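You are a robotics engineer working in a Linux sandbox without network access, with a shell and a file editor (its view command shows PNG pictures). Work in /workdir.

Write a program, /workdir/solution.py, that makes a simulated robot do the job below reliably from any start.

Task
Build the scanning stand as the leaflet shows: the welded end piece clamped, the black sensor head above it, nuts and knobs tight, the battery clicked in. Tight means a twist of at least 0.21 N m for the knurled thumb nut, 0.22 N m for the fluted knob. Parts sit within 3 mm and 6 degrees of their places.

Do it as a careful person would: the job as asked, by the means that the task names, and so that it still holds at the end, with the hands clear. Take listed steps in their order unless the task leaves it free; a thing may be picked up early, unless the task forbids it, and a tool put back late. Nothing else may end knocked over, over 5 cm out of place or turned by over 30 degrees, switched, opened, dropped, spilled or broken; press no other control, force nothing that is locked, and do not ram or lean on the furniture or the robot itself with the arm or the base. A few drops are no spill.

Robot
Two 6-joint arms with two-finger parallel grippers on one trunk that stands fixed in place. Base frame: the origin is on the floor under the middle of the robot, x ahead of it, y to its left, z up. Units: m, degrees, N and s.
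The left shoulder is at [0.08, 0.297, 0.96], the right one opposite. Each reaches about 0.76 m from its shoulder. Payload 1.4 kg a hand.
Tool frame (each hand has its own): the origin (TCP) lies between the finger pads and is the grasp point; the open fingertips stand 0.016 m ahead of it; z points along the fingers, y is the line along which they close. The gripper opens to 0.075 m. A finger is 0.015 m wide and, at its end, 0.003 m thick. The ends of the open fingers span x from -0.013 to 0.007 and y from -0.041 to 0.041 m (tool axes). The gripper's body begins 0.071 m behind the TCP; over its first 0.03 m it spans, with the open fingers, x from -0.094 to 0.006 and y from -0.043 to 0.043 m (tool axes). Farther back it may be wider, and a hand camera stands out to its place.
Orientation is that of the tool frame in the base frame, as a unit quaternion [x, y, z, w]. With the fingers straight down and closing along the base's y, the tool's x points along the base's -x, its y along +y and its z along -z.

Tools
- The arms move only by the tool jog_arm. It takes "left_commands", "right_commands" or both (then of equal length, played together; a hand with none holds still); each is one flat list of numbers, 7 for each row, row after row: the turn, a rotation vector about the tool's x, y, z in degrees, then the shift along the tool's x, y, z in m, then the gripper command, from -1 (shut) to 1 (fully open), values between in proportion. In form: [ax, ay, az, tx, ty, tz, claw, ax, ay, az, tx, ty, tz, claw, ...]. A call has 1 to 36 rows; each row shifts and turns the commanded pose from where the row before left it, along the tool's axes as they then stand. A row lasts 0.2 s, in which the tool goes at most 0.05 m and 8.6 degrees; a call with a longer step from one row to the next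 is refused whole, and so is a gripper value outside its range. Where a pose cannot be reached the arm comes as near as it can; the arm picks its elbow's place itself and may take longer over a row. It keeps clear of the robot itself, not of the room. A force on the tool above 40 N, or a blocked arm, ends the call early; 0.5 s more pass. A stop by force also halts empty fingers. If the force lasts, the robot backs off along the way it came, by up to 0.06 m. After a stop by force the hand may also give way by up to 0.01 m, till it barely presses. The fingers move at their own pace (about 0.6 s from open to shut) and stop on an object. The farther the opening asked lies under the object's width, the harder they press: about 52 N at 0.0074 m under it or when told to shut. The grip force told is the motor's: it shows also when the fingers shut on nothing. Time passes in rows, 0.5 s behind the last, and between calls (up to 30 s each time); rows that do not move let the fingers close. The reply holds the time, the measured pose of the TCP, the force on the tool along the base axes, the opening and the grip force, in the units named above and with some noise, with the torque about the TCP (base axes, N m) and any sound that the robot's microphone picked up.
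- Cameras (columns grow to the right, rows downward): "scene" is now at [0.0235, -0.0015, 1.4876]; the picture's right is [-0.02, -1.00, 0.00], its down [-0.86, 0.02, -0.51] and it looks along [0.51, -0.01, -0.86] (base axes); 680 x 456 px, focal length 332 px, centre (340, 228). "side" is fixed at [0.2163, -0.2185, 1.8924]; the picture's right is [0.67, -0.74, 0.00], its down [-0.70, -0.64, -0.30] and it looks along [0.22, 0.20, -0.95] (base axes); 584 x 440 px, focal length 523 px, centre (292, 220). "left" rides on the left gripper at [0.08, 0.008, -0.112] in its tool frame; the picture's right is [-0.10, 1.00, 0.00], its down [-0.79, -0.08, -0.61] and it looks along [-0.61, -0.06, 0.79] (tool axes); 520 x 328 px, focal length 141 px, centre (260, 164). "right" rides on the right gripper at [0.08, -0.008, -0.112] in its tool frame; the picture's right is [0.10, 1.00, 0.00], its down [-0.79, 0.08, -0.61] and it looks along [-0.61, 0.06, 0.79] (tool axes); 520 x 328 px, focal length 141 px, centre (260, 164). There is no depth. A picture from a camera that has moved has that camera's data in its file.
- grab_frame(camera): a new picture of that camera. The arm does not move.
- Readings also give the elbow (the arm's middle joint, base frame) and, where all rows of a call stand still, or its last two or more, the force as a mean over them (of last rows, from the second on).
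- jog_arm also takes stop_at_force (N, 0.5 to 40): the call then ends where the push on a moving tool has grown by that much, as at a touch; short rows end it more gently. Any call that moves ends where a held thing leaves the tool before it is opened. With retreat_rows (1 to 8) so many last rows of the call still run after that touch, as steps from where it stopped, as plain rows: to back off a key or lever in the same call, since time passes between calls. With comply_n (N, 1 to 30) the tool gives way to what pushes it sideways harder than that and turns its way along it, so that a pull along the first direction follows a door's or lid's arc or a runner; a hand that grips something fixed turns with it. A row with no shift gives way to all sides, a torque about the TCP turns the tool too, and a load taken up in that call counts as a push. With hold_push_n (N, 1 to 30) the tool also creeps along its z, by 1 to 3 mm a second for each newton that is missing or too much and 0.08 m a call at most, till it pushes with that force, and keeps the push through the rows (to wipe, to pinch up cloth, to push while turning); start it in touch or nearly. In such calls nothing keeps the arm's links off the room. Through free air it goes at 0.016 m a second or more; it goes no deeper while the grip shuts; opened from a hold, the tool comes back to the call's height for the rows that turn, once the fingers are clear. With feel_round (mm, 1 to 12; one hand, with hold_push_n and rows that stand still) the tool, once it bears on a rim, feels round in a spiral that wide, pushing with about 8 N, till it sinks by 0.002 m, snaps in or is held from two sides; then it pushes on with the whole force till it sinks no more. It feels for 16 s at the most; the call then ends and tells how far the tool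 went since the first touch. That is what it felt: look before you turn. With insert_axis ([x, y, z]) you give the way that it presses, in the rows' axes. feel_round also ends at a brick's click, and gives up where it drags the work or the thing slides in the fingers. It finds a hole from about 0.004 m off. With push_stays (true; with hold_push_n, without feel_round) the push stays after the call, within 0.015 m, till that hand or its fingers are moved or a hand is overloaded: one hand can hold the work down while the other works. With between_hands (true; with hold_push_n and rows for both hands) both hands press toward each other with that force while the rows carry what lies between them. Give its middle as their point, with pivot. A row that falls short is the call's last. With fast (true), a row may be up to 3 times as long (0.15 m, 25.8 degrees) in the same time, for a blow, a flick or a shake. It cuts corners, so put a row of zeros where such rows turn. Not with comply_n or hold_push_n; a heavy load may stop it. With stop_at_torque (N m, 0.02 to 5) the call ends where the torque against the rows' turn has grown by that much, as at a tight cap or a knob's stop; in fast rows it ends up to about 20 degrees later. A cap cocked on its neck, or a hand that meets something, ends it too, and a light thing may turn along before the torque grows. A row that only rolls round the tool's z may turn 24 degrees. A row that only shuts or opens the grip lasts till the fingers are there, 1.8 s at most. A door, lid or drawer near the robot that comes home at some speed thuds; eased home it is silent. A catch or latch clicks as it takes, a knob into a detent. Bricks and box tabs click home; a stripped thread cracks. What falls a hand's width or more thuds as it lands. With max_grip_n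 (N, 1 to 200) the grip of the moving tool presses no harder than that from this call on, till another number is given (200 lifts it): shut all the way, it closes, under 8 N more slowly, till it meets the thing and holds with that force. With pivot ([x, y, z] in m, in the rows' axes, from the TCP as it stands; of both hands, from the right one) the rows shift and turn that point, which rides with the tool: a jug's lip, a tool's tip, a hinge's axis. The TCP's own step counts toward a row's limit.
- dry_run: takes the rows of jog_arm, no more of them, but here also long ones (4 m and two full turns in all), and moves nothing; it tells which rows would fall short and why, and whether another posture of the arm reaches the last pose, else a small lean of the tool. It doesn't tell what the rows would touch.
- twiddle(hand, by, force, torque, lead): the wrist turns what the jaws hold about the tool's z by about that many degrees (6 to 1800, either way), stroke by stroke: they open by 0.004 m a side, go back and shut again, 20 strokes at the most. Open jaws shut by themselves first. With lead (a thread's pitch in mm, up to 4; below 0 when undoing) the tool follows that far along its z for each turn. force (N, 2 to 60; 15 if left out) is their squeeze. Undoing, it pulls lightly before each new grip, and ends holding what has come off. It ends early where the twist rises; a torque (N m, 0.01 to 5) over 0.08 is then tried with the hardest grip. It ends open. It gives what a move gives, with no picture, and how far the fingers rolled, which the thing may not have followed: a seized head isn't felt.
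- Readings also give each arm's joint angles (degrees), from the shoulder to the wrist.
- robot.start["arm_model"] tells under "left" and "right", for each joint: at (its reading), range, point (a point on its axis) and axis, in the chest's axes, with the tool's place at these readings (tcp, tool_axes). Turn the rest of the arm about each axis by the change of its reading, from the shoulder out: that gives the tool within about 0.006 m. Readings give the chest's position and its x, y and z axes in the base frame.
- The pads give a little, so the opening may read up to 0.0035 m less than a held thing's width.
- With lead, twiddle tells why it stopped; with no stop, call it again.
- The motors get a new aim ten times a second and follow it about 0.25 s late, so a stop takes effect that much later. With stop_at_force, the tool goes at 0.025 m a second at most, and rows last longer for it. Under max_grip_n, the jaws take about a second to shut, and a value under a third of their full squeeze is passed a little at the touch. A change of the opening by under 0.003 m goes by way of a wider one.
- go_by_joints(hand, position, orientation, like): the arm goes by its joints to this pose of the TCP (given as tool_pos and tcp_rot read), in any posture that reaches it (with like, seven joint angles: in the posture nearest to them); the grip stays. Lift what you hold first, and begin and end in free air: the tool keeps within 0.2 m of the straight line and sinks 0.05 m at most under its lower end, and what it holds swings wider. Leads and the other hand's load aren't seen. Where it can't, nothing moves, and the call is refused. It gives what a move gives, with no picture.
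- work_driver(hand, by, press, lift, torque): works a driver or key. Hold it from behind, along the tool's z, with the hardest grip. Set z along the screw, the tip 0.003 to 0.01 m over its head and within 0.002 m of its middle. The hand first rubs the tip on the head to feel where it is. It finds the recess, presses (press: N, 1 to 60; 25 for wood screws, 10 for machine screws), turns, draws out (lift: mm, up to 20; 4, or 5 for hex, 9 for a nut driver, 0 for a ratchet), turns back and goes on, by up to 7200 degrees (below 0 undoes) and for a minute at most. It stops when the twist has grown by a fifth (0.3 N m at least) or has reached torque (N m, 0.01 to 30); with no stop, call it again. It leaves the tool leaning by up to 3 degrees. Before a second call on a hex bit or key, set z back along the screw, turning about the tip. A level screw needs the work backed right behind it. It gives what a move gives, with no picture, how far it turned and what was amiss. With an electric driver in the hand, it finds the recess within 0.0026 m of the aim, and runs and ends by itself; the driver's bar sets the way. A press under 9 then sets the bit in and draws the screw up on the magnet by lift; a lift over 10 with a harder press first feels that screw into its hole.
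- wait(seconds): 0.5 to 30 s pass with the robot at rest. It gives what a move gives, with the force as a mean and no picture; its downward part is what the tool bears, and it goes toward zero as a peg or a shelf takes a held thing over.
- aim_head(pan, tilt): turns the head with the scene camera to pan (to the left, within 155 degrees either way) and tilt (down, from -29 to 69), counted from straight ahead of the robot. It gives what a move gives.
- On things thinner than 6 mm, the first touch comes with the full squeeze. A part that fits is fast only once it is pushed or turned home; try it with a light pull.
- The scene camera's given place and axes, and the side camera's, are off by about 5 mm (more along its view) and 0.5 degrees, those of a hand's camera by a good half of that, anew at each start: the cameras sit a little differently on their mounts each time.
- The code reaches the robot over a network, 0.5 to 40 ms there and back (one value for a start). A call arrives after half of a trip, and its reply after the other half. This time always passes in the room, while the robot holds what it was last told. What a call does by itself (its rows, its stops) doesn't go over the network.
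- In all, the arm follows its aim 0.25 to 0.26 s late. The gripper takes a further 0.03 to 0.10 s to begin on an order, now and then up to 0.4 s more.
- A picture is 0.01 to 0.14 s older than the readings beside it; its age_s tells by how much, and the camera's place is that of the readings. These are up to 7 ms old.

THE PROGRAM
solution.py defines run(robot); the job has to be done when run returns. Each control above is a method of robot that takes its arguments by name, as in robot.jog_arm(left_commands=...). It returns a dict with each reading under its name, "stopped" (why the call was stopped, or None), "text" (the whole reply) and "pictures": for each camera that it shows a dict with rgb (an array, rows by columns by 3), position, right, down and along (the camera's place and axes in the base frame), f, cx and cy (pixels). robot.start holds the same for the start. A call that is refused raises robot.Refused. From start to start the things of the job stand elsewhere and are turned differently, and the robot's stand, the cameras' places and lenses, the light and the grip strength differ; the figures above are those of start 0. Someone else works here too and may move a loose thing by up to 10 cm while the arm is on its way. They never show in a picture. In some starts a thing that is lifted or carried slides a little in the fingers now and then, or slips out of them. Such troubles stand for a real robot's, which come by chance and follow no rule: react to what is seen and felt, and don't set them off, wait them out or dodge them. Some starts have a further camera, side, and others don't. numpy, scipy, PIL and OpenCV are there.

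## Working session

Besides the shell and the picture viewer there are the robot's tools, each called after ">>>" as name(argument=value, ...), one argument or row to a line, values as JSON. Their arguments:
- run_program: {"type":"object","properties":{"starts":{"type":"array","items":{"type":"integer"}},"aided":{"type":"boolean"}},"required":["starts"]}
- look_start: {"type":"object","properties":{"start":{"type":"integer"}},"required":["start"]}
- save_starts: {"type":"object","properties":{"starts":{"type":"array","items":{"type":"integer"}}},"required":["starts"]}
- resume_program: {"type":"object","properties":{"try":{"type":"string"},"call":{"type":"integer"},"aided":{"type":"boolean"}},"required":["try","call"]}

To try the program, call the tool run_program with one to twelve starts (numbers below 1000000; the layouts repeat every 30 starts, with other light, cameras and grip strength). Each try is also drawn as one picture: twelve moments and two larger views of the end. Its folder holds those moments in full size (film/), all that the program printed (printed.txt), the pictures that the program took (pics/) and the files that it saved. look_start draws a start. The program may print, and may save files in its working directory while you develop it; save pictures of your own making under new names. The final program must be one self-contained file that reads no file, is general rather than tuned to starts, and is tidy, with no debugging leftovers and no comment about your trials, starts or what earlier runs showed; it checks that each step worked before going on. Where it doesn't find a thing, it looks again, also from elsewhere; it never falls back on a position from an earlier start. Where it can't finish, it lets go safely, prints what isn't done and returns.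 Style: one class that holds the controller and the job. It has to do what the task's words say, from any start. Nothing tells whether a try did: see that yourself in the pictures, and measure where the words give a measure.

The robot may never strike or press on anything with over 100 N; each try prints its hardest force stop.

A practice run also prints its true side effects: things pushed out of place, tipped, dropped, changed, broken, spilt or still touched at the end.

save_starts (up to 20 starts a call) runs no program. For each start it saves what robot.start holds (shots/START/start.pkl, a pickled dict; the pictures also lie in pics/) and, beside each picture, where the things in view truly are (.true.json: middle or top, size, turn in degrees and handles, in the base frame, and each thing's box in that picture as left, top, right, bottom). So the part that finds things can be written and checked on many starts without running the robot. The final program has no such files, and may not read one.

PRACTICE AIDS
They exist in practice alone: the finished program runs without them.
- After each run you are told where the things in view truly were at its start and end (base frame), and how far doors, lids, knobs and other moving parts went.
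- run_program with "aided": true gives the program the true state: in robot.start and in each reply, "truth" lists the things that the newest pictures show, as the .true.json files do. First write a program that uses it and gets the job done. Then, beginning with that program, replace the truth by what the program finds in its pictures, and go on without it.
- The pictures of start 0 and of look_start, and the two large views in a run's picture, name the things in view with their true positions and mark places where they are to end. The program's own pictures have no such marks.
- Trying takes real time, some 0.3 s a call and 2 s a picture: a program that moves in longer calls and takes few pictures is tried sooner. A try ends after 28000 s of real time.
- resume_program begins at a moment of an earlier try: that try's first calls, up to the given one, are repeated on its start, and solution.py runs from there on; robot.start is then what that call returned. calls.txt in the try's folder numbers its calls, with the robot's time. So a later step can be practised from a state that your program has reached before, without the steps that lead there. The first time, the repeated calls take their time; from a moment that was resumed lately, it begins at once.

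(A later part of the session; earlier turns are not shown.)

```bash
cd /workdir/dev && cat p50_parts.py p20_shapes.py
```

```text
# ------------------------------------------------------------------- kit
# The bench's axes have their origin on the table top under the middle of the base plate.

DECK = 22
BLACK_RINGS = [(27, -50), (27, 50), (-27, 0)]
YELLOW_RINGS = [(-27, -50), (-27, 50)]
WHITE_RINGS = [(62, -100), (-62, 100)]
SPARE_HOLES = [(62, 0), (-62, 0), (62, 100), (-62, -100)]
HOLES = np.array([(*at, 0) for at in BLACK_RINGS + YELLOW_RINGS + WHITE_RINGS + SPARE_HOLES]) * MM

PLATE = joined(
    box(180, 340, 0.5, DECK, step=3),
    *[circle(11.45, DECK, *at) for at in BLACK_RINGS + YELLOW_RINGS + WHITE_RINGS],
    *[circle(5.1, DECK, *at) for at in YELLOW_RINGS + WHITE_RINGS + SPARE_HOLES],
    *[painted('black', box(31.2, 31.2, DECK, 52, y=148 * s), window(18.5, 18.5, 52, y=148 * s),
              *[box(3.8, 13.3, DECK, 29.5, x, 103 * s) for x in (13.8, -13.8)]) for s in SIDES],
    *[lathed((3.8, DECK), (3.8, 64), y=84 * s) for s in SIDES])
TABLE = joined(box(712, 1280, -40, 0, x=124, step=99))
LEAFLET = joined(box(2, 420, 0, 297, x=1, step=3))
RACKS = joined(
    box(88.5, 184, 0, 20, -121, 310, step=3),
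    box(95, 12, 0, 16.5, 7.5, 371.5), box(95, 12, 0, 16.5, 7.5, 392),
    box(38, 102, 0, 4, 113, 318), *[box(28.5, 28.5, 4, 27, 113, 318 + 32 * s) for s in SIDES],
    box(12, 180, 0, 4, -156), *[box(70, 12, 0, 14, -156, 90 * s) for s in SIDES])
POST_RACK = pose([(113 * MM, (318 + 32 * s) * MM, 4 * MM) for s in SIDES])
BRIDGE_RACK = pose((-156 * MM, 0, 14 * MM), 90 * Z)

# What has the colour of a part on the plate and the racks without being one.
MARKS = joined(
    *[lathed((11.5, DECK - 1), (11.5, DECK), x=x, y=y)
      for x, y in BLACK_RINGS + YELLOW_RINGS + WHITE_RINGS],
    *[lathed((5.5, DECK - 1), (5.5, DECK), x=x, y=y)
      for x, y in SPARE_HOLES + [(x, y) for x in (-76, 76) for y in (-156, 156)]
      + [(x, y) for x in (-145, -97) for y in (239, 287, 335, 383)]],
    *[piece for s in SIDES for piece in (box(31.5, 31.5, DECK, 52, y=148 * s),
                                         box(32, 13.5, DECK, 29.5, y=103 * s))],
    box(95, 9, 0, 16.5, 7.5, 382))


def grips(height, width, ways=(0,), xs=(0,), y=0, bite=8, cost=0.0, tilts=range(-63, 73, 9)):
    """Grips at these points of a part, which the fingertips pass by the bite.

    The hand leans by each of the tilts toward each of the ways.
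    """
    return [Record(width=width * MM, cost=cost, point=np.array([x, y, height]) * MM,
                   tool=pose(np.array([x, y, height]) * MM, way * Z) @ spin(Y, 180 - tilt)
                   @ pose((MM, 0, (bite - 16) * MM)))
            for x in xs for way in ways for tilt in tilts]


def collar_grips(width):
    """Grips on the collar of a peg that stands, lies, or stands on its head."""
    return (grips(25, width, bite=6.5)
            + grips(23, width, bite=2, cost=0.3, tilts=(-54, -45, -36, 36, 45, 54))
            + grips(21, width, bite=4.5, cost=0.3, tilts=(-105, -90, -75, 75, 90, 105, 180))
            + grips(19, width, bite=2, cost=0.3, tilts=(-144, -135, -126, 126, 135, 144)))


def skin_of(shape, step=1.2 * MM):
    """Points all over the surface of a shape."""
    low, high = shape.points.min(0), shape.points.max(0)
    points = corners_of(*[np.arange(a + 1e-4, b, step) for a, b in zip(low, high)])
    outside = np.min([(points @ one.planes[:, :3].T + one.planes[:, 3]).max(1)
                      for one in shape.solids], 0)
    return np.r_[points[(outside < 0) & (outside > -step)], shape.edges[:, :3]]


def pinch(skin, tool):
    """The grip that the fingers get on this surface from this pose, if it is a firm one."""
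    points = apply(inverse(tool), skin)
    least = np.interp(-points[:, 2], -FINGER[:, 0] * MM, FINGER[:, 1] * MM)
    inside = np.min([points[:, 0] - least, 6.5 * MM - points[:, 0], 0.016 - points[:, 2]], 0)
    inner, outer = points[inside > 2.5 * MM], points[inside > -MM]
    if len(inner) < 10:
        return None
    ends = np.array([inner[s * inner[:, 1] > (s * inner[:, 1]).max() - MM].mean(0) for s in SIDES])
    width, middle, skew = np.ptp(outer[:, 1]), ends.mean(0), angle(ends[0] - ends[1], Y)
    wedge = (width - np.ptp(inner[:, 1])) / MM
    if not 0.01 < width < 0.062 or skew > 25 or wedge > 1.5:
        return None
    return Record(width=width, cost=1 + skew / 15 + wedge + abs(middle[2] - 0.005) / 0.01,
                  point=apply(tool, middle), tool=tool @ pose(middle[1] * Y))


def entry(depth, lean=0, tip=(0, 0, 0), ways=range(0, 360, 30), thread=0):
    """How a part enters its seat: its tip meets the mouth at this depth above its end place.

    It is stroked over the mouth along one of the ways, leaning so that its low edge catches:
    forward for a peg, backward for a hole.
    """
    return Record(depth=depth * MM, lean=lean, tip=np.array(tip) * MM, thread=thread * MM,
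                  ways=spin(Z, np.array(ways))[:, :3, 0])


def kind(shape, folds, weight, seats, entry, grips, rests=(0 * Y,)):
    """A sort of part.

    It looks alike so many times in a turn, and comes to rest tipped by the given rotation vectors.
    """
    tipped = pose(turn=rests)
    grips = [grip for grip in grips
             for balls in [hand_balls(0, round(grip.width / MM) + 8)]
             if room(apply(grip.tool, balls[:, :3]), balls[:, 3], [(shape, ORIGIN)]) > 0]
    return Record(shape=shape, twins=spin(Z, np.arange(folds) * 360 / folds), round=folds == ROUND,
                  colour=next(one.colour for one in shape.solids if one.colour), grips=grips,
                  rests=shifted(tipped, -apply(tipped, shape.points).min(1) * Z), weight=weight,
                  seats=[pose(np.array(seat[:3]) * MM, seat[3] * Z) for seat in seats],
                  **vars(entry))


ROUND = 24
PEG_FOOT = DECK - 14
STEM = lathed((4.8, 0), (4.8, 14))
BOTH_WAYS, ACROSS, DIAGONALS = (0, 180), (90, 270), (45, 135, 225, 315)
PEGS = ('rest button', 'locating pin', 'reference target')

# The parts in the leaflet's order.
KINDS = {
    'rest button': kind(
        joined(STEM, painted('black', lathed((9.85, 14.2), (9.85, 27.8)))),
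        ROUND, 0.4, [(*at, PEG_FOOT, 0) for at in BLACK_RINGS], entry(14, 9),
        collar_grips(20), (0 * Y, 90 * Y, 70 * Y, 180 * Y)),
    'locating pin': kind(
        painted('brass', STEM, lathed((7.9, 14.2), (7.9, 27.6)),
                lathed((3.9, 27.6), (3.9, 34), (1.8, 41))),
        ROUND, 0.4, [(*at, PEG_FOOT, 0) for at in YELLOW_RINGS], entry(14, 9),
        collar_grips(16), (0 * Y, 90 * Y)),
    'welded end piece': kind(
        painted('olive', box(130, 80, 0, 2.8), *[circle(4.4, 2.8, 50 * s, -27) for s in SIDES],
                box(56, 45, 2.8, 42.6, y=9.5), window(50, 39, 42.6, y=9.5)),
        1, 4.2, [(0, 0, 36, -90)], entry(13, tip=(0, -27, 0)),
        grips(28, 45, BOTH_WAYS, y=9.5, bite=12) + grips(28, 56, ACROSS, y=9.5, bite=12, cost=0.5)),
    'strap clamp': kind(
        painted('red', box(10, 22, 0, 16.8, x=-22), circle(4.5, 27, -3),
                solid(np.r_[corners_of((-27, 16), (-11, 11), (16.8, 27)),
                            corners_of((27,), (-8.9, 8.9), (16.8, 22.5))])),
        1, 1, [(0, -81, DECK, 90), (0, 81, DECK, -90)], entry(25, -8, (-3, 0, 17)),
        grips(22, 22, BOTH_WAYS, (-8,)) + grips(25, 22, BOTH_WAYS, (-8,), bite=6, cost=0.3),
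        (21 * Y, 0 * Y, 90 * X, -90 * X, 180 * X)),
    'knurled thumb nut': kind(
        painted('brass', lathed((10.5, 0), (10.5, 5.3)), lathed((13.7, 5.3), (13.7, 16)),
                circle(4.15, 16)),
        ROUND, 0.6, [(0, -84, 49, 0), (0, 84, 49, 0)], entry(7.5, -8, thread=7.5),
        grips(11, 27) + grips(11, 27, bite=5, cost=0.3), (0 * Y, 90 * Y)),
    'reference target': kind(
        joined(STEM, lathed((4.2, 26), (4.2, 34)),
               painted('white', lathed((7.8, 14.3), (7.8, 26)), ball(12, 44))),
        ROUND, 0.4, [(*at, PEG_FOOT, 0) for at in WHITE_RINGS], entry(14, 9),
        grips(44, 24, tilts=range(-135, 136, 9)), (0 * Y, 81 * Y, 48 * Y)),
    'square post': kind(
        joined(painted('steel', box(18, 18, 0, 152)), lathed((3.8, 152), (3.8, 173))),
        4, 1.5, [(0, -148, DECK, 0), (0, 148, DECK, 0)], entry(30, 5, ways=DIAGONALS),
        grips(135, 18, bite=16) + grips(100, 18, bite=16), (0 * Y, 90 * Y)),
    'sensor bridge': kind(
        painted('blue', box(324, 56, 0, 8, step=3), circle(18, 8),
                *[joined(box(4.2, 40, 8, 16, 44 * s), circle(4.3, 8, 148 * s)) for s in SIDES]),
        2, 3.7, [(0, 0, 174, 90)], entry(21, -8, ways=ACROSS),
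        grips(4, 56, bite=12) + grips(6, 56, bite=5, cost=1)
        + grips(4, 56, xs=(-25, 25), bite=12, cost=3)
        + grips(15, 4, (90,), (-44, 44), bite=1.5, cost=3.5)),
    'fluted knob': kind(
        painted('black', lathed((8.4, 0), (8.4, 7.7)),
                lathed((16.5, 7.7), (16.5, 18), (11.5, 20.2), (3, 22))),
        ROUND, 0.3, [(0, -148, 182, 0), (0, 148, 182, 0)], entry(6, -8, thread=7),
        grips(13, 33, bite=9) + grips(13, 33, bite=5, cost=0.3), (0 * Y, 38 * Y, 180 * Y)),
    'black sensor head': kind(
        joined(lathed((15.5, 0), (15.5, 15.5)), box(80, 50, 15.5, 21),
               painted('black', box(79, 49, 21, 73), box(50, 38, 73, 81), window(44, 32, 81))),
        2, 3, [(0, 0, 166.5, 90)], entry(15.5),
        grips(55, 50, bite=14) + grips(62, 50, xs=(-20, 20), bite=14, cost=2)
        + grips(82, 50, (90,), bite=4, cost=4)),
    'battery': kind(
        painted('orange', box(42, 30, 0, 28)),
        2, 0.6, [(0, 0, 239.5, 90)], entry(8, 4, ways=DIAGONALS),
        grips(21, 30) + grips(21, 42, (90,))),
}


# ----------------------------------------------------------------- shapes
# A shape is a set of convex solids and a table of edge samples. Each sample holds its place,
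# its tangent, the normals of the two faces that meet there, and the length that it stands for.

def edge_samples(start, end, normal_a, normal_b, step=1.5):
    length = np.linalg.norm(end - start)
    count = max(1, round(length / step))
    places = start + np.outer((np.arange(count) + 0.5) / count, end - start)
    rest = np.r_[(end - start) / length, normal_a, normal_b, length / count * MM]
    return np.c_[places * MM, np.tile(rest, (count, 1))]


def solid(points, step=1.5):
    """The convex solid round these points."""
    points = np.asarray(points, float)
    hull = ConvexHull(points)
    normals, edges = hull.equations[:, :3], []
    for face, (corners, neighbours) in enumerate(zip(hull.simplices, hull.neighbors)):
        for k, other in enumerate(neighbours):
            if other > face and normals[face] @ normals[other] < 0.9999:
                ends = points[np.delete(corners, k)]
                edges.append(edge_samples(*ends, normals[face], normals[other], step))
    planes = np.unique(hull.equations.round(5), axis=0) * [1, 1, 1, MM]
    corners = points[hull.vertices] * MM
    one = Record(corners=corners, planes=planes, colour=None, half=np.ptp(corners, axis=0) / 2,
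                 middle=(corners.min(0) + corners.max(0)) / 2, round=len(corners) > 30)
    return Record(edges=np.vstack(edges), solids=[one])


def corners_of(xs, ys, zs):
    return np.stack(np.meshgrid(xs, ys, zs, indexing='ij'), -1).reshape(-1, 3).astype(float)


def box(length, width, low, high, x=0, y=0, step=1.5):
    xs, ys = (x - length / 2, x + length / 2), (y - width / 2, y + width / 2)
    return solid(corners_of(xs, ys, (low, high)), step)


def rim(radius, z, x=0, y=0, count=24):
    turns = np.arange(count) * 2 * np.pi / count
    radius = radius * 2 / (1 + np.cos(np.pi / count))
    return np.c_[x + radius * np.cos(turns), y + radius * np.sin(turns), np.full(count, z)]


def lathed(*profile, x=0, y=0):
    """The round solid through these (radius, height) pairs."""
    return solid(np.vstack([rim(radius, z, x, y, 32) for radius, z in profile]))


def ball(radius, z):
    slopes = np.radians(np.linspace(-82, 82, 12))
    return lathed(*zip(radius * np.cos(slopes), z + radius * np.sin(slopes)))


def drawn(points, normal=Z, closed=True):
    """A line on a face: the rim of a hole or the border of a marking."""
    points = np.asarray(points, float)
    ends = np.roll(points, -1, 0) if closed else points[1:]
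    edges = [edge_samples(a, b, normal, normal) for a, b in zip(points, ends)]
    return Record(edges=np.vstack(edges), solids=[])


def circle(radius, z, x=0, y=0, normal=Z):
    return drawn(rim(radius, z, x, y), normal)


def window(length, width, z, x=0, y=0):
    signs = np.array([(1, 1), (1, -1), (-1, -1), (-1, 1)])
    return drawn(np.c_[signs * (length / 2, width / 2) + (x, y), np.full(4, z)])


def painted(colour, *pieces):
    shape = joined(*pieces)
    shape.solids = [Record(**{**vars(one), 'colour': colour}) for one in shape.solids]
    return shape


def joined(*pieces):
    shape = Record(edges=np.vstack([piece.edges for piece in pieces]),
                   solids=[one for piece in pieces for one in piece.solids])
    shape.points = np.vstack([one.corners for one in shape.solids] or [shape.edges[:, :3]])
    shape.middle = (shape.points.min(0) + shape.points.max(0)) / 2
    shape.radius = np.linalg.norm(shape.points - shape.middle, axis=1).max()
    shape.marks = shape.edges[::len(shape.edges) // 100 + 1, :3]
    return shape


def moved(shape, frame):
    directions = (shape.edges[:, 3:12].reshape(-1, 3) @ frame[:3, :3].T).reshape(-1, 9)
    return Record(edges=np.c_[apply(frame, shape.edges[:, :3]), directions, shape.edges[:, 12]],
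                  solids=[solid(apply(frame, one.corners) / MM).solids[0] for one in shape.solids])
```

```bash
cd /workdir/dev && cat p10_geom.py p30_vision.py p60_spot.py
```

```text
"""Builds the scanning stand with two arms, guided by the head and hand cameras.

Poses are 4 x 4 matrices in metres, shapes are written in millimetres, angles in degrees.
"""
from contextlib import suppress
from functools import cache
from types import SimpleNamespace as Record

import cv2
import numpy as np
from scipy.sparse.csgraph import dijkstra
from scipy.spatial import ConvexHull
from scipy.spatial.transform import Rotation

MM = 0.001
X, Y, Z = np.eye(3)
ORIGIN = np.eye(4)
SIDES = (1, -1)


# ------------------------------------------------------------------ poses

def unit(v):
    return v / np.maximum(np.linalg.norm(v, axis=-1, keepdims=True), 1e-12)


def pose(shift=(0, 0, 0), turn=(0, 0, 0)):
    """The pose, or stack of poses, with this shift and this rotation vector."""
    shift, turn = np.broadcast_arrays(np.asarray(shift, float), np.asarray(turn, float))
    out = np.zeros(shift.shape[:-1] + (4, 4))
    turned = Rotation.from_rotvec(np.radians(turn.reshape(-1, 3)))
    out[..., :3, :3] = turned.as_matrix().reshape(shift.shape + (3,))
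    out[..., :3, 3] = shift
    out[..., 3, 3] = 1
    return out


def spin(axis, degrees):
    """The turn, or stack of turns, about this unit axis."""
    cross, turn = np.zeros((4, 4)), np.radians(degrees)[..., None, None]
    cross[:3, :3] = (0, -axis[2], axis[1]), (axis[2], 0, -axis[0]), (-axis[1], axis[0], 0)
    return ORIGIN + np.sin(turn) * cross + (1 - np.cos(turn)) * (cross @ cross)


def small_motion(six):
    return pose(six[..., :3], six[..., 3:])


def inverse(frame):
    out = np.zeros_like(frame)
    out[..., :3, :3] = np.swapaxes(frame[..., :3, :3], -1, -2)
    out[..., :3, 3] = -np.einsum('...ij,...j->...i', out[..., :3, :3], frame[..., :3, 3])
    out[..., 3, 3] = 1
    return out


def apply(frame, points):
    """Points of a frame in its parent's axes; a stack of frames gives a stack of point sets."""
    turned = points @ np.swapaxes(frame[..., :3, :3], -1, -2)
    return turned + (frame[..., None, :3, 3] if np.ndim(points) > 1 else frame[..., :3, 3])


def shifted(frame, shift):
    out = frame.copy()
    out[..., :3, 3] += shift
    return out


def about(point, motion):
    """The motion, taken about this point."""
    return pose(point) @ motion @ pose(-np.asarray(point))


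def turn_between(start, end):
    """The rotation vector, in the parent's axes, that turns start into end."""
    return Rotation.from_matrix(end[:3, :3] @ start[:3, :3].T).as_rotvec(degrees=True)


def between(start, end, shares):
    """Poses on the straight way from start to end."""
    out = pose(turn=np.outer(shares, turn_between(start, end))) @ start
    out[:, :3, 3] = start[:3, 3] + np.outer(shares, end[:3, 3] - start[:3, 3])
    return out


def angle(a, b):
    return np.degrees(np.arccos(np.clip(np.sum(unit(a) * unit(b), -1), -1, 1)))


def heading(v):
    return np.degrees(np.arctan2(v[..., 1], v[..., 0]))


# ----------------------------------------------------------------- seeing
# A view is a picture with its camera's pose, focal length and centre.

def view_of(picture):
    axes = np.stack([picture['right'], picture['down'], picture['along']], 1)
    rgb = np.asarray(picture['rgb'], np.float32)
    return Record(pose=pose(picture['position'], turn_between(np.eye(3), axes)), rgb=rgb,
                  focal=picture['f'], centre=np.array([picture['cx'], picture['cy']]) - 0.5,
                  floor=np.float32(0.15 * rgb.mean() + 1), fields={}, colours=None)


def project(view, points):
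    """Pixel places and depths of points."""
    local = apply(inverse(view.pose), points)
    depth = np.maximum(local[..., 2], 1e-3)
    return local[..., :2] / depth[..., None] * view.focal + view.centre, depth


def in_picture(view, pixels, border=3):
    size = np.array(view.rgb.shape[1::-1])
    return ((pixels > border) & (pixels < size - 1 - border)).all(-1)


def ray_to_height(view, pixels, height):
    """Where the rays through these pixels meet a level plane."""
    flat = (np.asarray(pixels, float) - view.centre) / view.focal
    rays = np.concatenate([flat, np.ones_like(flat[..., :1])], -1) @ view.pose[:3, :3].T
    eye = view.pose[:3, 3]
    return eye + rays * (height - eye[2]) / np.minimum(rays[..., 2:], -1e-3)


def sample(image, pixels, smooth=cv2.INTER_LINEAR):
    grid = pixels.reshape(-1, pixels.shape[-2], 2).astype(np.float32)
    values = cv2.remap(image, grid, None, smooth, borderMode=cv2.BORDER_REPLICATE)
    return values.reshape(pixels.shape[:-1] + image.shape[2:])


def hidden(eye, points, bodies, margin):
    """Which points lie behind one of these (shape, pose) bodies, grown by the margin."""
    out = np.zeros(len(points), bool)
    for shape, frame in bodies:
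        back = inverse(frame)
        starts, end = apply(back, points), apply(back, eye)
        rays = unit(end - starts)
        for one in shape.solids:
            middle, planes, reach = one.middle, one.planes, np.linalg.norm(one.half) + abs(margin)
            along = np.maximum(np.sum((middle - starts) * rays, 1), 0)
            miss = np.linalg.norm(starts + rays * along[:, None] - middle, axis=1)
            near = np.flatnonzero((miss < reach) & ~out)
            if len(near):
                first = starts[near] @ planes[:, :3].T + planes[:, 3] - margin
                fall = first - (planes[:, :3] @ end + planes[:, 3] - margin)
                cut = first / np.where(fall == 0, 1e-12, fall)
                enter = np.where(fall >= 0, cut, 0).max(1).clip(0, None)
                leave = np.where(fall < 0, cut, 1).min(1).clip(None, 1)
                out[near] = enter < leave
    return out


def outline(view, shape, frame, screens=(), most=300):
    """The places and tangents, in the shape's axes, of its edges that show in the view."""
    edges, eye = shape.edges, view.pose[:3, 3]
    to_eye = unit(apply(inverse(frame), eye) - edges[:, :3])
    face_a, face_b = np.sum(to_eye * edges[:, 6:9], 1), np.sum(to_eye * edges[:, 9:12], 1)
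    bend = np.sum(edges[:, 6:9] * edges[:, 9:12], 1)
    sharp = (bend < 0.75) | (bend > 0.99995)
    edges = edges[(face_a * face_b < 0) | sharp & (np.minimum(face_a, face_b) > 0.15)]
    points = apply(frame, edges[:, :3])
    pixels, depth = project(view, points)
    ahead = project(view, apply(frame, edges[:, :3] + edges[:, 3:6] * edges[:, 12:]))[0]
    length = np.linalg.norm(ahead - pixels, axis=1) * (in_picture(view, pixels) & (depth > 0.02))
    marks = np.floor(np.cumsum(length) / max(1.0, length.sum() / most))
    picked = np.flatnonzero(np.diff(marks, prepend=0))
    picked = picked[~hidden(eye, points[picked], [(shape, frame)], -0.1 * MM)]
    picked = picked[~hidden(eye, points[picked], screens, 1.5 * MM)]
    return edges[picked, :3], edges[picked, 3:6]


def pixels_and_normals(view, frame, places, tangents):
    pixels = project(view, apply(frame, places))[0]
    along = unit(project(view, apply(frame, places + tangents * 0.1 * MM))[0] - pixels)
    return pixels, np.stack([-along[..., 1], along[..., 0]], -1)


def edge_field(view, blur):
    """Edge strength from 0 to 1, as a vector at twice the edge's angle, blurred."""
    if blur not in view.fields:
        smooth = np.log(cv2.GaussianBlur(view.rgb, (0, 0), 0.7) + view.floor)
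        dx, dy = (cv2.Sobel(smooth, -1, *order, scale=1 / 8) for order in ((1, 0), (0, 1)))
        field = np.dstack([(dx * dx - dy * dy).sum(2), (2 * dx * dy).sum(2)])
        field /= np.linalg.norm(field, axis=2, keepdims=True) + 0.006
        view.fields[blur] = cv2.GaussianBlur(field, (0, 0), blur) if blur else field
    return view.fields[blur]


def edge_support(view, frames, places, tangents, blur=0):
    """How well the outline lies on the picture's edges at each of these poses, up to 1."""
    pixels, normals = pixels_and_normals(view, frames, places, tangents)
    doubled = np.stack([normals[..., 0] ** 2 - normals[..., 1] ** 2,
                        2 * normals[..., 0] * normals[..., 1]], -1)
    agreement = np.sum(sample(edge_field(view, blur), pixels) * doubled, -1)
    return (agreement * in_picture(view, pixels)).mean(-1)


def nearest_edges(view, pixels, normals, reach):
    """For each pixel, the step along its normal to the likeliest edge and that edge's weight."""
    steps = np.arange(-reach - 1, reach + 1.01, 0.5)
    line = pixels[:, None] + steps[:, None] * normals[:, None]
    aside = normals[:, None, ::-1] * (0.6, -0.6)
    profile = sum(sample(view.rgb, line + k * aside, cv2.INTER_CUBIC) for k in (-1, 1)) / 2
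    level = profile.mean(1, keepdims=True) + view.floor
    slope = np.linalg.norm((profile[:, 2:] - profile[:, :-2]) / level, axis=2)
    before, here, after = slope[:, :-2], slope[:, 1:-1], slope[:, 2:]
    steps = steps[2:-2]
    strength = np.where((here >= before) & (here > after), here ** 2 / (here ** 2 + 0.015), 0)
    best = np.argmax(strength * np.exp(-(steps / reach) ** 2), 1)
    at = np.arange(len(best)), best
    curve = np.maximum(2 * here[at] - before[at] - after[at], 1e-6)
    return steps[best] + np.clip(0.25 * (after[at] - before[at]) / curve, -0.5, 0.5), strength[at]


def fit(views, shape, frame, freedom, reaches=(4, 3, 2, 2), start=None, most=300):
    """Moves a shape onto the edges in these (view, screens) pairs.

    The columns of freedom are the motions about the shape's middle, each a shift and a rotation
    vector, by which it may be off frame at one sigma. Returns the pose, the amounts of these
    motions, what the pictures tell about the amounts, and the share of edges that were found.
    """
    middle = apply(frame, shape.middle)
    amounts = np.zeros(freedom.shape[1]) if start is None else start.copy()
    identity = np.eye(len(amounts))
    told, found, count = 0 * identity, 0.0, 0

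    def current():
        return about(middle, pose(*np.split(freedom @ amounts, 2))) @ frame

    for turn, reach in enumerate(reaches):
        now, rows = current(), []
        if turn % 2 == 0:
            outlines = [outline(view, shape, now, screens, most) for view, screens in views]
        for (view, _), (places, tangents) in zip(views, outlines):
            if len(places) < 4:
                continue
            pixels, normals = pixels_and_normals(view, now, places, tangents)
            points = apply(now, places)
            pull = np.stack([np.sum((project(view, points + 1e-5 * axis)[0] - pixels) * normals, 1)
                             for axis in (X, Y, Z)], 1) / 1e-5
            lever = np.cross(points - apply(now, shape.middle), pull)
            rows.append(np.column_stack([*nearest_edges(view, pixels, normals, reach),
                                         np.c_[pull, np.radians(lever)] @ freedom]))
        if not rows:
            break
        rows = np.vstack(rows)
        gaps, strength, effect = rows[:, 0], rows[:, 1], rows[:, 2:]
        step = 0 * amounts
        for width in reach * np.array([0.6, 0.4, 0.25, 0.2]):
            left = gaps - effect @ step
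            weight = strength / (1 + (left / width) ** 2) ** 2 / (0.3 * reach) ** 2
            told = effect.T @ (effect * weight[:, None])
            step = np.linalg.solve(told + identity, effect.T @ (weight * gaps) - amounts)
        amounts += step
        count = len(gaps)
        found = np.mean((np.abs(gaps - effect @ step) < 0.8) & (strength > 0.2))
    return Record(pose=current(), amounts=amounts, told=told, found=found, count=count)


def search(view, screens, shape, frame, freedom, tries=3000):
    """Like fit in one view, for a shape that may be many pixels off."""
    places, tangents = outline(view, shape, frame, screens, 200)
    if len(places) < 20:
        return fit([(view, screens)], shape, frame, freedom)
    chance, middle = np.random.default_rng(0), apply(frame, shape.middle)
    basis = np.linalg.svd(freedom, full_matrices=False)[2]
    amounts = chance.normal(size=(tries, len(basis))) @ basis
    for blur, spread in ((5, 0.3), (3, 0.1), (2, 0.04), (1, 0)):
        frames = about(middle, small_motion(amounts @ freedom.T)) @ frame
        best = amounts[np.argsort(-edge_support(view, frames, places, tangents, blur))[:20]]
        nudges = chance.normal(0, spread, (1000, len(basis))) @ basis
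        amounts = np.r_[best, np.repeat(best, 50, 0) + nudges]
    fits = [fit([(view, screens)], shape, frame, freedom, (6, 4, 3, 2, 2, 2), start, 500)
            for start in best[:3]]
    return max(fits, key=lambda one: one.found)


def sweep(view, shape, frame, spans):
    """The pose, within these spans in x, y and yaw of frame, at which a shape shows best."""
    spans = np.array(spans, float)
    for blur, steps in ((3, (0.01, 0.01, 3)), (1, (0.002, 0.002, 1))):
        places, tangents = outline(view, shape, frame, most=160)
        xs, ys, yaws = (np.arange(-span, span + 1e-6, step) for span, step in zip(spans, steps))
        shifts, found = pose(corners_of(xs, ys, (0,))), []
        for yaw in yaws:
            frames = shifts @ about(frame[:3, 3], spin(Z, yaw)) @ frame
            support = edge_support(view, frames, places, tangents, blur)
            found.append((support.max(), frames[np.argmax(support)]))
        frame, spans = max(found, key=lambda one: one[0])[1], np.array(steps)
    return frame


def camera_freedom(view, point, shift=6 * MM, turn=0.5):
    """How a thing at this point seems to move when the camera is off its given pose."""
    freedom = np.diag([shift] * 3 + [turn] * 3)
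    freedom[:3, 3:] = np.cross(np.radians(freedom[3:, 3:]), point - view.pose[:3, 3]).T
    return freedom


LEVEL, LEVEL_TURN = np.eye(6)[:, :2], np.eye(6)[:, 5:]


# --------------------------------------------------------- spotting parts

def ramp(values, none, full):
    return np.clip((values - none) / (full - none), 0, 1)


def cover(view, bodies, colour=None):
    """The pixels that these bodies, or their solids of one colour, take up."""
    mask = np.zeros(view.rgb.shape[:2], np.uint8)
    for shape, frame in bodies:
        for one in shape.solids:
            if colour in (None, one.colour):
                pixels, depth = project(view, apply(frame, one.corners))
                if depth.max() > 0.01:
                    corners = np.int32(pixels.clip(-1e4, 1e4) * 16)
                    cv2.fillConvexPoly(mask, cv2.convexHull(corners), 1, shift=4)
    return mask


def grown(mask, pixels):
    return cv2.dilate(mask, cv2.getStructuringElement(cv2.MORPH_ELLIPSE, (2 * pixels + 1,) * 2))


def colour_maps(view, screens):
    """For each colour of the kit, how much each pixel has it, judged against the table's wood."""
    spots = corners_of(np.arange(-0.21, 0.4, 0.02), np.arange(-0.57, 0.58, 0.02), (0.002,))
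    pixels, depth = project(view, spots)
    bare = in_picture(view, pixels) & (depth > 0.03) & ~hidden(view.pose[:3, 3], spots, screens, 0)
    wood = sample(view.rgb, pixels[None, bare])[0] if bare.any() else view.rgb.reshape(-1, 3)
    red, green, blue = np.moveaxis(np.log(view.rgb / np.median(wood + 1, 0) + 0.04), 2, 0)
    blur = [cv2.GaussianBlur(one, (0, 0), 0.7) for one in (green - red, blue - green)]
    light, (greener, bluer) = np.maximum(red, green - 0.15), blur
    return {
        'black': ramp(light, -0.55, -0.95) * ramp(greener, -0.4, -0.2) * ramp(greener, 0.6, 0.4)
        * ramp(bluer, -0.45, -0.2),
        'brass': ramp(bluer, -0.22, -0.5) * ramp(greener, -0.48, -0.36) * ramp(greener, 0.12, 0.04),
        'red': ramp(greener, -0.25, -0.5) * ramp(bluer, -0.45, -0.25),
        'orange': ramp(greener, -0.08, -0.2) * ramp(bluer, -0.04, -0.2),
        'steel': ramp(bluer + greener, 0.04, 0.14) * ramp(light, -1, -0.7),
        'white': ramp(np.maximum(bluer, bluer / 2 + 1.5 * greener), 0.06, 0.18)
        * ramp(light, -0.7, -0.3) * ramp(greener, 0.5, 0.35),
        'olive': np.maximum(ramp(greener - 0.55 * bluer, 0.05, 0.11) * ramp(greener, 0.02, 0.07),
                            ramp(light, -0.6, -1) * ramp(bluer, 0.15, 0))
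        * ramp(greener, 0.45, 0.3) * ramp(greener, -0.25, -0.1),
        'blue': ramp(greener, 0.33, 0.55)}


def on_table(points, margin):
    """Which points lie over the table, grown by the margin, short of its far corners."""
    off = (points - TABLE.middle)[..., :2]
    return ((np.abs(off) < TABLE.solids[0].half[:2] + margin).all(-1)
            & (off[..., 0] + np.abs(off[..., 1]) < 0.8))


def evidence(view, bodies):
    """For each colour: 1 where it shows unexplained, -1 where not, near 0 where things confuse."""
    fixed = [(PLATE, ORIGIN), (RACKS, ORIGIN)]
    rows, columns = np.indices(view.rgb.shape[:2])
    beyond = ~on_table(ray_to_height(view, np.dstack([columns, rows]), 0.015), 0.01)
    grey = grown(cover(view, fixed), 2) > 0
    busy = (grown(cover(view, bodies + [(MARKS, ORIGIN)]), 2) > 0) | beyond
    maps = {}
    for colour, share in view.colours.items():
        confusing = busy | grey & (colour in ('white', 'steel', 'olive'))
        trust = np.where(share > 0.5, np.where(confusing, 0.1, 1), np.where(busy, 0.3, 1))
        maps[colour] = np.float32((2 * share - 1) * trust)
    return maps


def likeness(view, maps, kind, frame, screens=(), slide=0.0):
    """How much the picture looks like the part at this pose, up to about 2.

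    The part may slide level by this share of its size in the picture; its best pose comes second.
    """
    middle = apply(frame, kind.shape.middle)
    pixels, depth = project(view, apply(frame, kind.shape.points))
    places, tangents = outline(view, kind.shape, frame, screens, 100)
    if depth.min() < 0.02 or len(places) < 6:
        return 0.0, frame
    corner, size = np.floor(pixels.min(0)) - 5, np.int32(np.ptp(pixels, axis=0)) + 12
    crop = Record(pose=view.pose, focal=view.focal, centre=view.centre - corner,
                  rgb=np.empty((*size[::-1], 0)))
    inside = cover(crop, [(kind.shape, frame)], kind.colour)
    whole = grown(cover(crop, [(kind.shape, frame)]), 1)
    steps = np.linspace(-1, 1, 11) * slide * np.sqrt(whole.sum()) if slide else (0,)
    shifts = corners_of(steps, steps, (0,))[:, None, :2]

    def over(mask):
        spots = np.argwhere(mask)[:, ::-1] + corner
        return sample(maps[kind.colour], spots[::len(spots) // 250 + 1] + shifts)

    if not inside.any():
        return 0.0, frame
    frames = shifted(np.repeat(frame[None], len(shifts), 0), ray_to_height(
        view, project(view, middle)[0] + shifts[:, 0], middle[2]) - middle if slide else 0)
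    score = (over(inside).mean(1) - 1.5 * over(grown(whole, 2) - whole).clip(0, 1).mean(1)
             + 1.5 * edge_support(view, frames, places, tangents, 1 if slide else 0))
    return score.max(), frames[np.argmax(score)]


def ground_height(points):
    """The height of the table, the plate or the peg block under these points."""
    heights = np.zeros(points.shape[:-1])
    for one in (PLATE.solids[0], RACKS.solids[0]):
        heights[(np.abs(points - one.middle) < one.half)[..., :2].all(-1)] = one.corners[:, 2].max()
    return heights


def higher_than(level, bodies):
    """The bodies without those of their solids that end at this level or under it."""
    return [(Record(points=shape.points, solids=[
        one for one in shape.solids if apply(frame, one.corners)[:, 2].max() > level + MM]), frame)
        for shape, frame in bodies]


def blobs(view, maps, kind, centre, reach):
    """Places within reach of the centre where the part's colour gathers."""
    steps, found = np.arange(-reach, reach, 3 * MM), []
    for level in (0, DECK * MM):
        grid = corners_of(centre[0] + steps, centre[1] + steps, (level,))
        grid = grid.reshape(len(steps), len(steps), 3)
        pixels, depth = project(view, grid + min(kind.shape.middle[2], 0.035) * Z)
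        share = sample(maps[kind.colour], pixels) * (in_picture(view, pixels) & (depth > 0.03))
        share = cv2.GaussianBlur(ramp(share, 0.12, 1), (0, 0), 0.45 * kind.shape.radius / (3 * MM),
                                 borderType=cv2.BORDER_CONSTANT)
        peaks = (share >= cv2.dilate(share, np.ones((5, 5)))) & (share > 0.08)
        if level:
            peaks &= ground_height(grid) > 0
        found += zip(share[peaks], grid[peaks])
    return [place for _, place in sorted(found, key=lambda one: -one[0])]


def rest_poses(kind, rests, step):
    """Poses in which the part can lie with its middle over the origin, and how odd each is."""
    for rest in rests:
        folds = len(kind.twins) if abs(rest[2, 2]) > 0.99 else 1
        odd = 0.25 * (rest[2, 2] < 0.9)
        for yaw in np.arange(0, 360 / folds - 1, 30 if odd else step):
            frame = spin(Z, yaw) @ rest
            yield shifted(frame, -apply(frame, kind.shape.middle) * (1, 1, 0)), odd


def settled(shots, kind, frame, tip=1.0, rise=1.5 * MM):
    """The part's likeness and pose after a fit to these (view, maps, screens) shots."""
    freedom = np.diag([6 * MM, 6 * MM, rise, tip, tip, 12])
    frame = fit([(view, screens) for view, _, screens in shots], kind.shape, frame, freedom,
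                (4, 3, 2, 2) if len(shots) > 1 else (3, 2, 2, 2)).pose
    return np.mean([likeness(view, maps, kind, frame, screens)[0]
                    for view, maps, screens in shots]), frame


def best_pose(shots, kind, place):
    """The likeness and pose of a part that rests about here."""
    view, maps, _ = shots[0]
    guesses = [(*likeness(view, maps, kind, shifted(frame, place), slide=0.45), odd)
               for frame, odd in rest_poses(kind, kind.rests, 5 if kind.shape.radius > 0.1 else 15)]
    guesses.sort(key=lambda one: one[2] - one[0])
    rise, fits = 10 * MM if kind.shape.radius > 0.1 else 1.5 * MM, []
    for score, frame, odd in guesses[:2 + 2 * len(shots)]:
        if score >= guesses[0][0] - 0.5:
            frame = likeness(view, maps, kind, frame, slide=0.15)[1]
            score, frame = settled(shots, kind, frame, rise=rise)
            fits.append((score - odd - 0.15 * (place[2] > 0), frame))
    return max(fits, key=lambda one: one[0])


LIKELY = 0.7

# Large parts are looked for first, so that their patches are not taken for small ones.
SEARCH_ORDER = [('sensor bridge', 'welded end piece', 'battery'),
                ('black sensor head', 'strap clamp'),
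                ('fluted knob', 'rest button', 'knurled thumb nut', 'locating pin',
                 'reference target'),
                ('square post',)]


def middle_of(part):
    return apply(part.pose, part.kind.shape.middle)


def offset(part, frame):
    """How far the part's tip is from where it would be at this pose."""
    return apply(part.pose, part.kind.tip) - apply(frame, part.kind.tip)


def apart(a, b):
    """The level distance between points."""
    return np.linalg.norm((a - b)[..., :2], axis=-1)
```

```bash
cd /workdir/dev && cat p40_arm.py; cat ed.py m1.py an34.py
```

```text
# ------------------------------------------------------------------- arms

AXES = (Z, Y, Y, Y, X, Z)
LINKS = pose([(0.02, 0, 0), (0, 0, 0.264), (0.245, 0, 0.06), (0, 0, -0.074), (0, 0, 0),
              (-0.044, 0, -0.1663)])
MASSES = [(1, 1.47, (0, 0, 0.13)), (2, 0.98, (0.12, 0, 0.055)), (3, 0.47, (0.055, 0, -0.055)),
          (4, 0.4, (0, 0, 0)), (5, 0.6, (0, 0, -0.055))]
STRAIGHT = -76.24
LOWEST = np.array([-140, -80, STRAIGHT + 8, -174, -84, -117])
HIGHEST = np.array([140, 115, 80, -4, 84, 117])
RESERVE = np.array([2, 2, 6, 1.8, 3, 0.8])
FINGERS_DOWN = spin(Y, 180)
EYE = np.array([0.08, 0, -0.112])

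# About how far each joint trails its command through friction, and its N m for each degree.
DRAG = np.array([0.27, 0.8, 0.6, 0.65, 0.35, 0.4])
STIFFNESS = np.radians([80, 80, 80, 10, 10, 10])

# What the readings may be off by: small motions of the camera on the hand, of the arm's foot and
# of the hand; the joints' offsets, their give for each N m and their play; and the loss of reach
# with the elbow nearly straight. USUAL holds the likeliest values and DOUBT their sigmas.
MOUNT, FOOT, WANDER, OFFSET, GIVE, PLAY = (slice(first, first + 6) for first in range(0, 36, 6))
SHORT = 36
USUAL = np.r_[np.zeros(24), (0, 0.05, 0.035, 0.5, 0.9, 0), (0.16, 0.05, 0, 0, 0.05, 0.05), 3 * MM]
DOUBT = np.r_[[3 * MM] * 3, [0.25] * 3, [10 * MM] * 3, [1.0] * 3, [0.8 * MM] * 3, [0.25] * 3,
              (1, 1, 1, 3, 2, 4), (0.01, 0.03, 0.03, 0.25, 0.4, 0.01), [0.06] * 6, 3 * MM]

UPPER_ARM, FOREARM = 0.264, np.hypot(0.245, 0.06)
BENDS = np.linspace(0, 175, 701)
SPANS = np.abs(UPPER_ARM + FOREARM * np.exp(1j * np.radians(BENDS)))


def straightness(bend):
    """How strongly an error of reach tells on the elbow; 1 at a bend of 20 degrees."""
    lever = np.sin(np.radians(np.maximum(bend, 6) / 2))
    return 0.188 * lever / (lever ** 2 + 0.0025)


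def chain(joints, short=0.0):
    """The poses of the six links and of the tool, in the axes of the arm's foot."""
    frames, frame = [], np.eye(4)
    for k in range(6):
        frames.append(frame @ spin(AXES[k], joints[..., k]))
        frame = frames[-1] @ LINKS[k]
        if k == 2:
            loss = np.asarray(short * straightness(joints[..., 2] - STRAIGHT) ** 2)[..., None]
            frame = shifted(frame, -loss * unit((frame - frames[1])[..., :3, 3]))
    return frames + [frame @ FINGERS_DOWN]


def joints_for(tool, short=0.0):
    """The joint angles for a tool pose in the foot's axes; out of reach the arm is straight."""
    wrist = apply(tool, np.array([-0.044, 0, -0.1663]))
    swing = heading(wrist)
    hand = (spin(Z, -swing) @ tool @ FINGERS_DOWN)[..., :3, :3]
    pitch = np.arctan2(hand[..., 0, 2], hand[..., 2, 2])
    out = np.hypot(wrist[..., 0], wrist[..., 1]) - 0.02 + 0.074 * np.sin(pitch)
    up = wrist[..., 2] + 0.074 * np.cos(pitch)
    spans = SPANS - short * straightness(BENDS) ** 2
    widest = np.argmax(spans)
    bend = np.radians(np.interp(-np.hypot(out, up), -spans[widest:], BENDS[widest:], left=0))
    shoulder = np.arctan2(out, up) - np.angle(UPPER_ARM + FOREARM * np.exp(1j * bend))
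    elbow = bend + np.radians(STRAIGHT)
    rest = [shoulder, elbow, pitch - shoulder - elbow, -np.arcsin(hand[..., 1, 2].clip(-1, 1)),
            np.arctan2(hand[..., 1, 0], hand[..., 1, 1])]
    return np.stack([swing, *np.degrees(rest)], -1)


def weight_torques(joints):
    frames, torques = chain(joints), np.zeros_like(joints)
    for link, mass, centre in MASSES:
        at = apply(frames[link], np.array(centre, float))
        for k in range(link + 1):
            moment = np.cross(at - frames[k][..., :3, 3], -9.81 * mass * Z)
            torques[..., k] += np.sum(moment * (frames[k][..., :3, :3] @ AXES[k]), -1)
    return torques


def strain(joints, point, force):
    """How far the command must lead the joints to exert a force at this point of the tool."""
    *frames, tool = chain(joints)
    torques = [np.sum(np.cross(apply(tool, point) - frame[..., :3, 3], force)
                      * (frame[..., :3, :3] @ axis), -1) for frame, axis in zip(frames, AXES)]
    return np.stack(torques, -1) / STIFFNESS


def joint_errors(errors, joints, sides):
    """By how much the joints truly stand off their readings, on these sides of their play."""
    return (errors[..., OFFSET] + errors[..., GIVE] * weight_torques(joints)
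            - errors[..., PLAY] * sides)


def true_tool(arm, errors):
    """Where the tool truly is on the bench, given these errors of the readings."""
    joints = arm.joints + joint_errors(errors, arm.joints, arm.sides)
    return (small_motion(errors[..., FOOT]) @ arm.foot @ chain(joints, errors[..., SHORT])[-1]
            @ small_motion(errors[..., WANDER]))


def true_chain(arm, joints):
    """The links and the tool on the bench, at these true joint angles."""
    foot = small_motion(arm.errors[FOOT]) @ arm.foot
    return foot @ np.array(chain(joints, arm.errors[SHORT]))


def posture(arm, tools):
    """The true joint angles that put the tool at these poses on the bench."""
    foot, wander = small_motion(arm.errors[FOOT]) @ arm.foot, small_motion(arm.errors[WANDER])
    return joints_for(inverse(foot) @ tools @ inverse(wander), arm.errors[SHORT])


def leeway(arm, joints):
    """How far the joint nearest to its limit is from it, be it truly or as it reads."""
    both = np.array([joints, joints - arm.errors[OFFSET]])
    return np.minimum(both - LOWEST, HIGHEST - both).min((0, -1))


# A finger from its tip to its root: z, the least x and the thickness.
FINGER = np.array([(16, -5, 2.5), (10, -10, 3.2), (-8, -23, 6), (-34, -48, 16), (-50, -68, 23),
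                   (-71, -94, 23)])


def finger_outline(gap):
    half = gap / 2 / MM
    line = [(6.5, half + 22.95, -50), (6.5, half + 16, -34), (6.5, half + 5.9, -8),
            (6.5, half + 2.57, 14.2), (6.5, half, 14.2), (-10.1, half, 10), (-24, half, -10),
            (-35.2, half, -28)]
    facing = np.array([0.6, 0, -0.8])
    return joined(*[drawn(np.array(line) * (1, s, 1), facing, closed=False) for s in SIDES])


@cache
def hand_shape(gap_mm):
    pieces = [solid(corners_of((-94, 8), (-50, 50), (-105, -68)), 50),
              lathed((34, -105), (34, -200), x=-44)]
    for s in SIDES:
        for section in (FINGER[:3], FINGER[2:]):
            pieces.append(solid(np.vstack([
                corners_of((x, 6.5), (s * gap_mm / 2, s * (gap_mm / 2 + thick)), (z,))
                for z, x, thick in section]), 50))
    return joined(*pieces)


@cache
def hand_balls(side, gap_mm):
    """Balls, as rows of place and radius in the tool's axes, that cover the hand and camera."""
    balls = [(x, y, -88, 23) for x in (-77, -44, -11) for y in (-33, 0, 33)]
    balls += [(-44, 0, z, 40) for z in (-125, -155, -185)] + [(84, 8 * side, -117, 21)]
    balls += [(x, 4 * side, -120, 11) for x in (5, 22, 39, 56)]
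    for z in (14, 9, 3, -4, -12, -22, -33, -45, -58):
        least, thick = (np.interp(-z, -FINGER[:, 0], FINGER[:, k]) for k in (1, 2))
        radius = thick / 2 + np.interp(-z, (-14, 20), (0.6, 3))
        count = int((6.5 - least - thick) / (1.6 * radius + 1)) + 2
        balls += [(x, s * (gap_mm + thick) / 2, z, radius) for s in SIDES
                  for x in np.linspace(least + thick / 2, 6.5 - thick / 2, count)]
    return np.array(balls) * MM


TRUNK = joined(box(480, 960, 0, 905, x=-65), lathed((70, 900), (70, 1550)),
               *[lathed((80, 900), (80, 1000), x=60, y=300 * s) for s in SIDES])
LINK_BALLS = {2: np.array([(x, 0, 60, 42) for x in (50, 100, 150, 200, 245)]) * MM,
              3: np.array([(45, 0, -25, 42), (45, 0, -74, 45), (0, 0, -74, 42)]) * MM}
LINK_SHAPES = {1: joined(box(90, 100, -50, 310)), 2: joined(box(330, 90, -45, 100, x=120)),
               3: joined(box(130, 90, -115, 40, x=25)), 6: joined(box(100, 46, -134, -98, x=52))}


def arm_bodies(arm):
    """The arm's links and its hand as (shape, pose) bodies."""
    frames = true_chain(arm, arm.posture)
    return ([(shape, frames[link]) for link, shape in LINK_SHAPES.items()]
            + [(hand_shape(round(arm.gap / MM)), arm.tool)])


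def arm_room(arm, joints, gap, bodies, load=np.zeros((0, 4)), enough=0.03):
    """The arm's distance from the bodies in these postures; load holds more balls on the hand."""
    frames = true_chain(arm, joints)
    balls = {**LINK_BALLS, 6: np.r_[hand_balls(arm.side, round(gap / MM)), load]}
    centres = [apply(frames[link], rows[:, :3]) for link, rows in balls.items()]
    radii = np.vstack(list(balls.values()))[:, 3]
    return room(np.concatenate(centres, -2), radii, bodies, enough)


def room(centres, radii, bodies, enough=0.03):
    """For each set of balls, the least distance to these bodies, capped at enough."""
    points = centres.reshape(-1, 3)
    radii = np.broadcast_to(radii, centres.shape[:-1]).ravel()
    free = np.full(len(points), enough)
    for shape, frame in bodies:
        corners = apply(frame, shape.points)
        near = np.arange(len(points))
        for k in (2, 1, 0):
            at, margin = points[near, k], radii[near] + enough
            near = near[(at > corners[:, k].min() - margin) & (at < corners[:, k].max() + margin)]
        local = apply(inverse(frame), points[near])
        for one in shape.solids if len(near) else ():
            off = local - one.middle
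            over = np.abs(off) - one.half
            if one.round:
                over = np.c_[np.hypot(off[:, 0], off[:, 1]) - one.half[0], over[:, 2]]
            distance = np.linalg.norm(over.clip(0, None), axis=1) + over.max(1).clip(None, 0)
            free[near] = np.minimum(free[near], distance - radii[near])
    return free.reshape(centres.shape[:-1]).min(-1)


def sub(f,a,b):
    f+='_'
    import glob
    f,=glob.glob('/workdir/dev/'+f+'*.py'); s=open(f).read(); assert s.count(a)==1,(f,s.count(a),a); open(f,'w').write(s.replace(a,b))
def cut(f,a,z,b):
    f+='_'
    import glob
    f,=glob.glob('/workdir/dev/'+f+'*.py'); s=open(f).read(); assert s.count(a)==1,(f,s.count(a),a); i=s.index(a); j=s.index(z,i+1) if z else len(s); open(f,'w').write(s[:i]+b+s[j:])
import glob,pickle,time,u,sys
exec(''.join(open(f).read() for f in sorted(glob.glob('/workdir/dev/p[0-9]*.py'))))
np.set_printoptions(precision=2,suppress=True,linewidth=200,floatmode='fixed',sign=' ')
_s=open('/workdir/dev/m0.py').read(); exec(_s[_s.index('def overlay'):_s.index('def locate')]+_s[_s.index('def sharp'):])
def six(T): return np.r_[T[:3,3]*1e3,turn_between(ORIGIN,T)]
def bench(s):
    P=[t for t in u.truth(s%30) if t['name']=='square post']; return np.array([round(P[0]['centre'][0]-.595,2)+.482,round(min(p['centre'][1] for p in P)-.286,2),.74])
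def readlog(run):
    out=[]
    with open(f'/workdir/runs/{run}/log.pkl','rb') as f:
        while True:
            try: d=pickle.load(f)
            except Exception: break
            out.append(Record(**d))
    return out
def full(r):
    v=Record(**vars(r)); v.rgb=cv2.imdecode(r.png,1).astype(np.float32); v.floor=np.float32(.15*v.rgb.mean()+1); v.fields={}
    v.arms=[fixarm(a) for a in r.arms]
    if r.cam in('left','right'): v.arm=v.arms[r.cam=='right']; v.hand=arm_bodies(v.arm)[-1]
    return v
_full=full
def full(r):
    v=_full(r); v.colours=None
    v.robot=[b for a in v.arms for b in (arm_bodies(a) if a.name!=r.cam else arm_bodies(a)[-1:])]
    return v
def mock(l):
    s=StandBuilder.__new__(StandBuilder); s.parts=[]; s.fixtures=[(TABLE,ORIGIN),(PLATE,ORIGIN),(RACKS,ORIGIN),(LEAFLET,l.leaflet)]; s.chance=np.random.default_rng(0)
    s.arms=[fixarm(a) for a in l.arms]; s.trunk=[(TRUNK,s.arms[0].foot@inverse(s.arms[0].stand))]; return s
def mid(p): return apply(p.pose,p.kind.shape.middle)
def truths(L,s):
    T=[]
    for l in L:
        for t in l.truth:
            n=[k for k in KINDS if k.split()[-1] in t['name']]
            if n and all(np.linalg.norm(np.array(t['centre'])-o['centre'])>.008 for o in T): T.append({**t,'name':n[0],'c':np.array(t['centre'])-bench(s)})
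    return T
def fixarm(a):
    a=Record(**{**a,'part':None})
    if a.errors.ndim==2: a.errors=np.r_[a.errors[:6].ravel(),0]; a.posture=posture(a,a.tool)
    return a
def ideal(s,c=0.,short=0.):
    b=StandBuilder.__new__(StandBuilder); b.parts=[]; b.chance=np.random.default_rng(0); W=pose(-bench(s))
    b.fixtures=[(TABLE,ORIGIN),(PLATE,ORIGIN),(RACKS,ORIGIN),(LEAFLET,pose((.2,0,0),30*Y))]; b.trunk=[(TRUNK,W)]
    b.arms=[b.new_arm('left',1),b.new_arm('right',-1)]
    for a in b.arms:
        a.foot=W@a.stand; a.errors=0*USUAL; a.errors[6]=c; a.errors[SHORT]=short; a.joints=np.array([48*a.side,-3,9,-42,0,0.]); a.sides=np.zeros(6); a.gap=.075; b.locate(a)
    return b
def restored(path):
    s=StandBuilder.__new__(StandBuilder); vars(s).update(pickle.load(open(path,'rb')))
    for p in s.parts: p.kind=KINDS[p.name]
    return s
exec(open('m1.py').read())
L=readlog(sys.argv[1]); name=[n for n in KINDS if sys.argv[2] in n][0]; K=KINDS[name]; z,h=int(sys.argv[3]),int(sys.argv[4])
ims=[]
for k in map(int,sys.argv[5:]):
    l=L[k]; v=full(l); F=min([p[1] for p in l.parts if p[0]==name],key=lambda F:np.linalg.norm(F[:3,3]-v.arm.tool[:3,3]))
    ims.append(overlay(v,[(K.shape,F,v.robot)],z,(apply(F,K.shape.middle),h)))
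u.save('a',u.tile(ims,1200//(2*h)))
```

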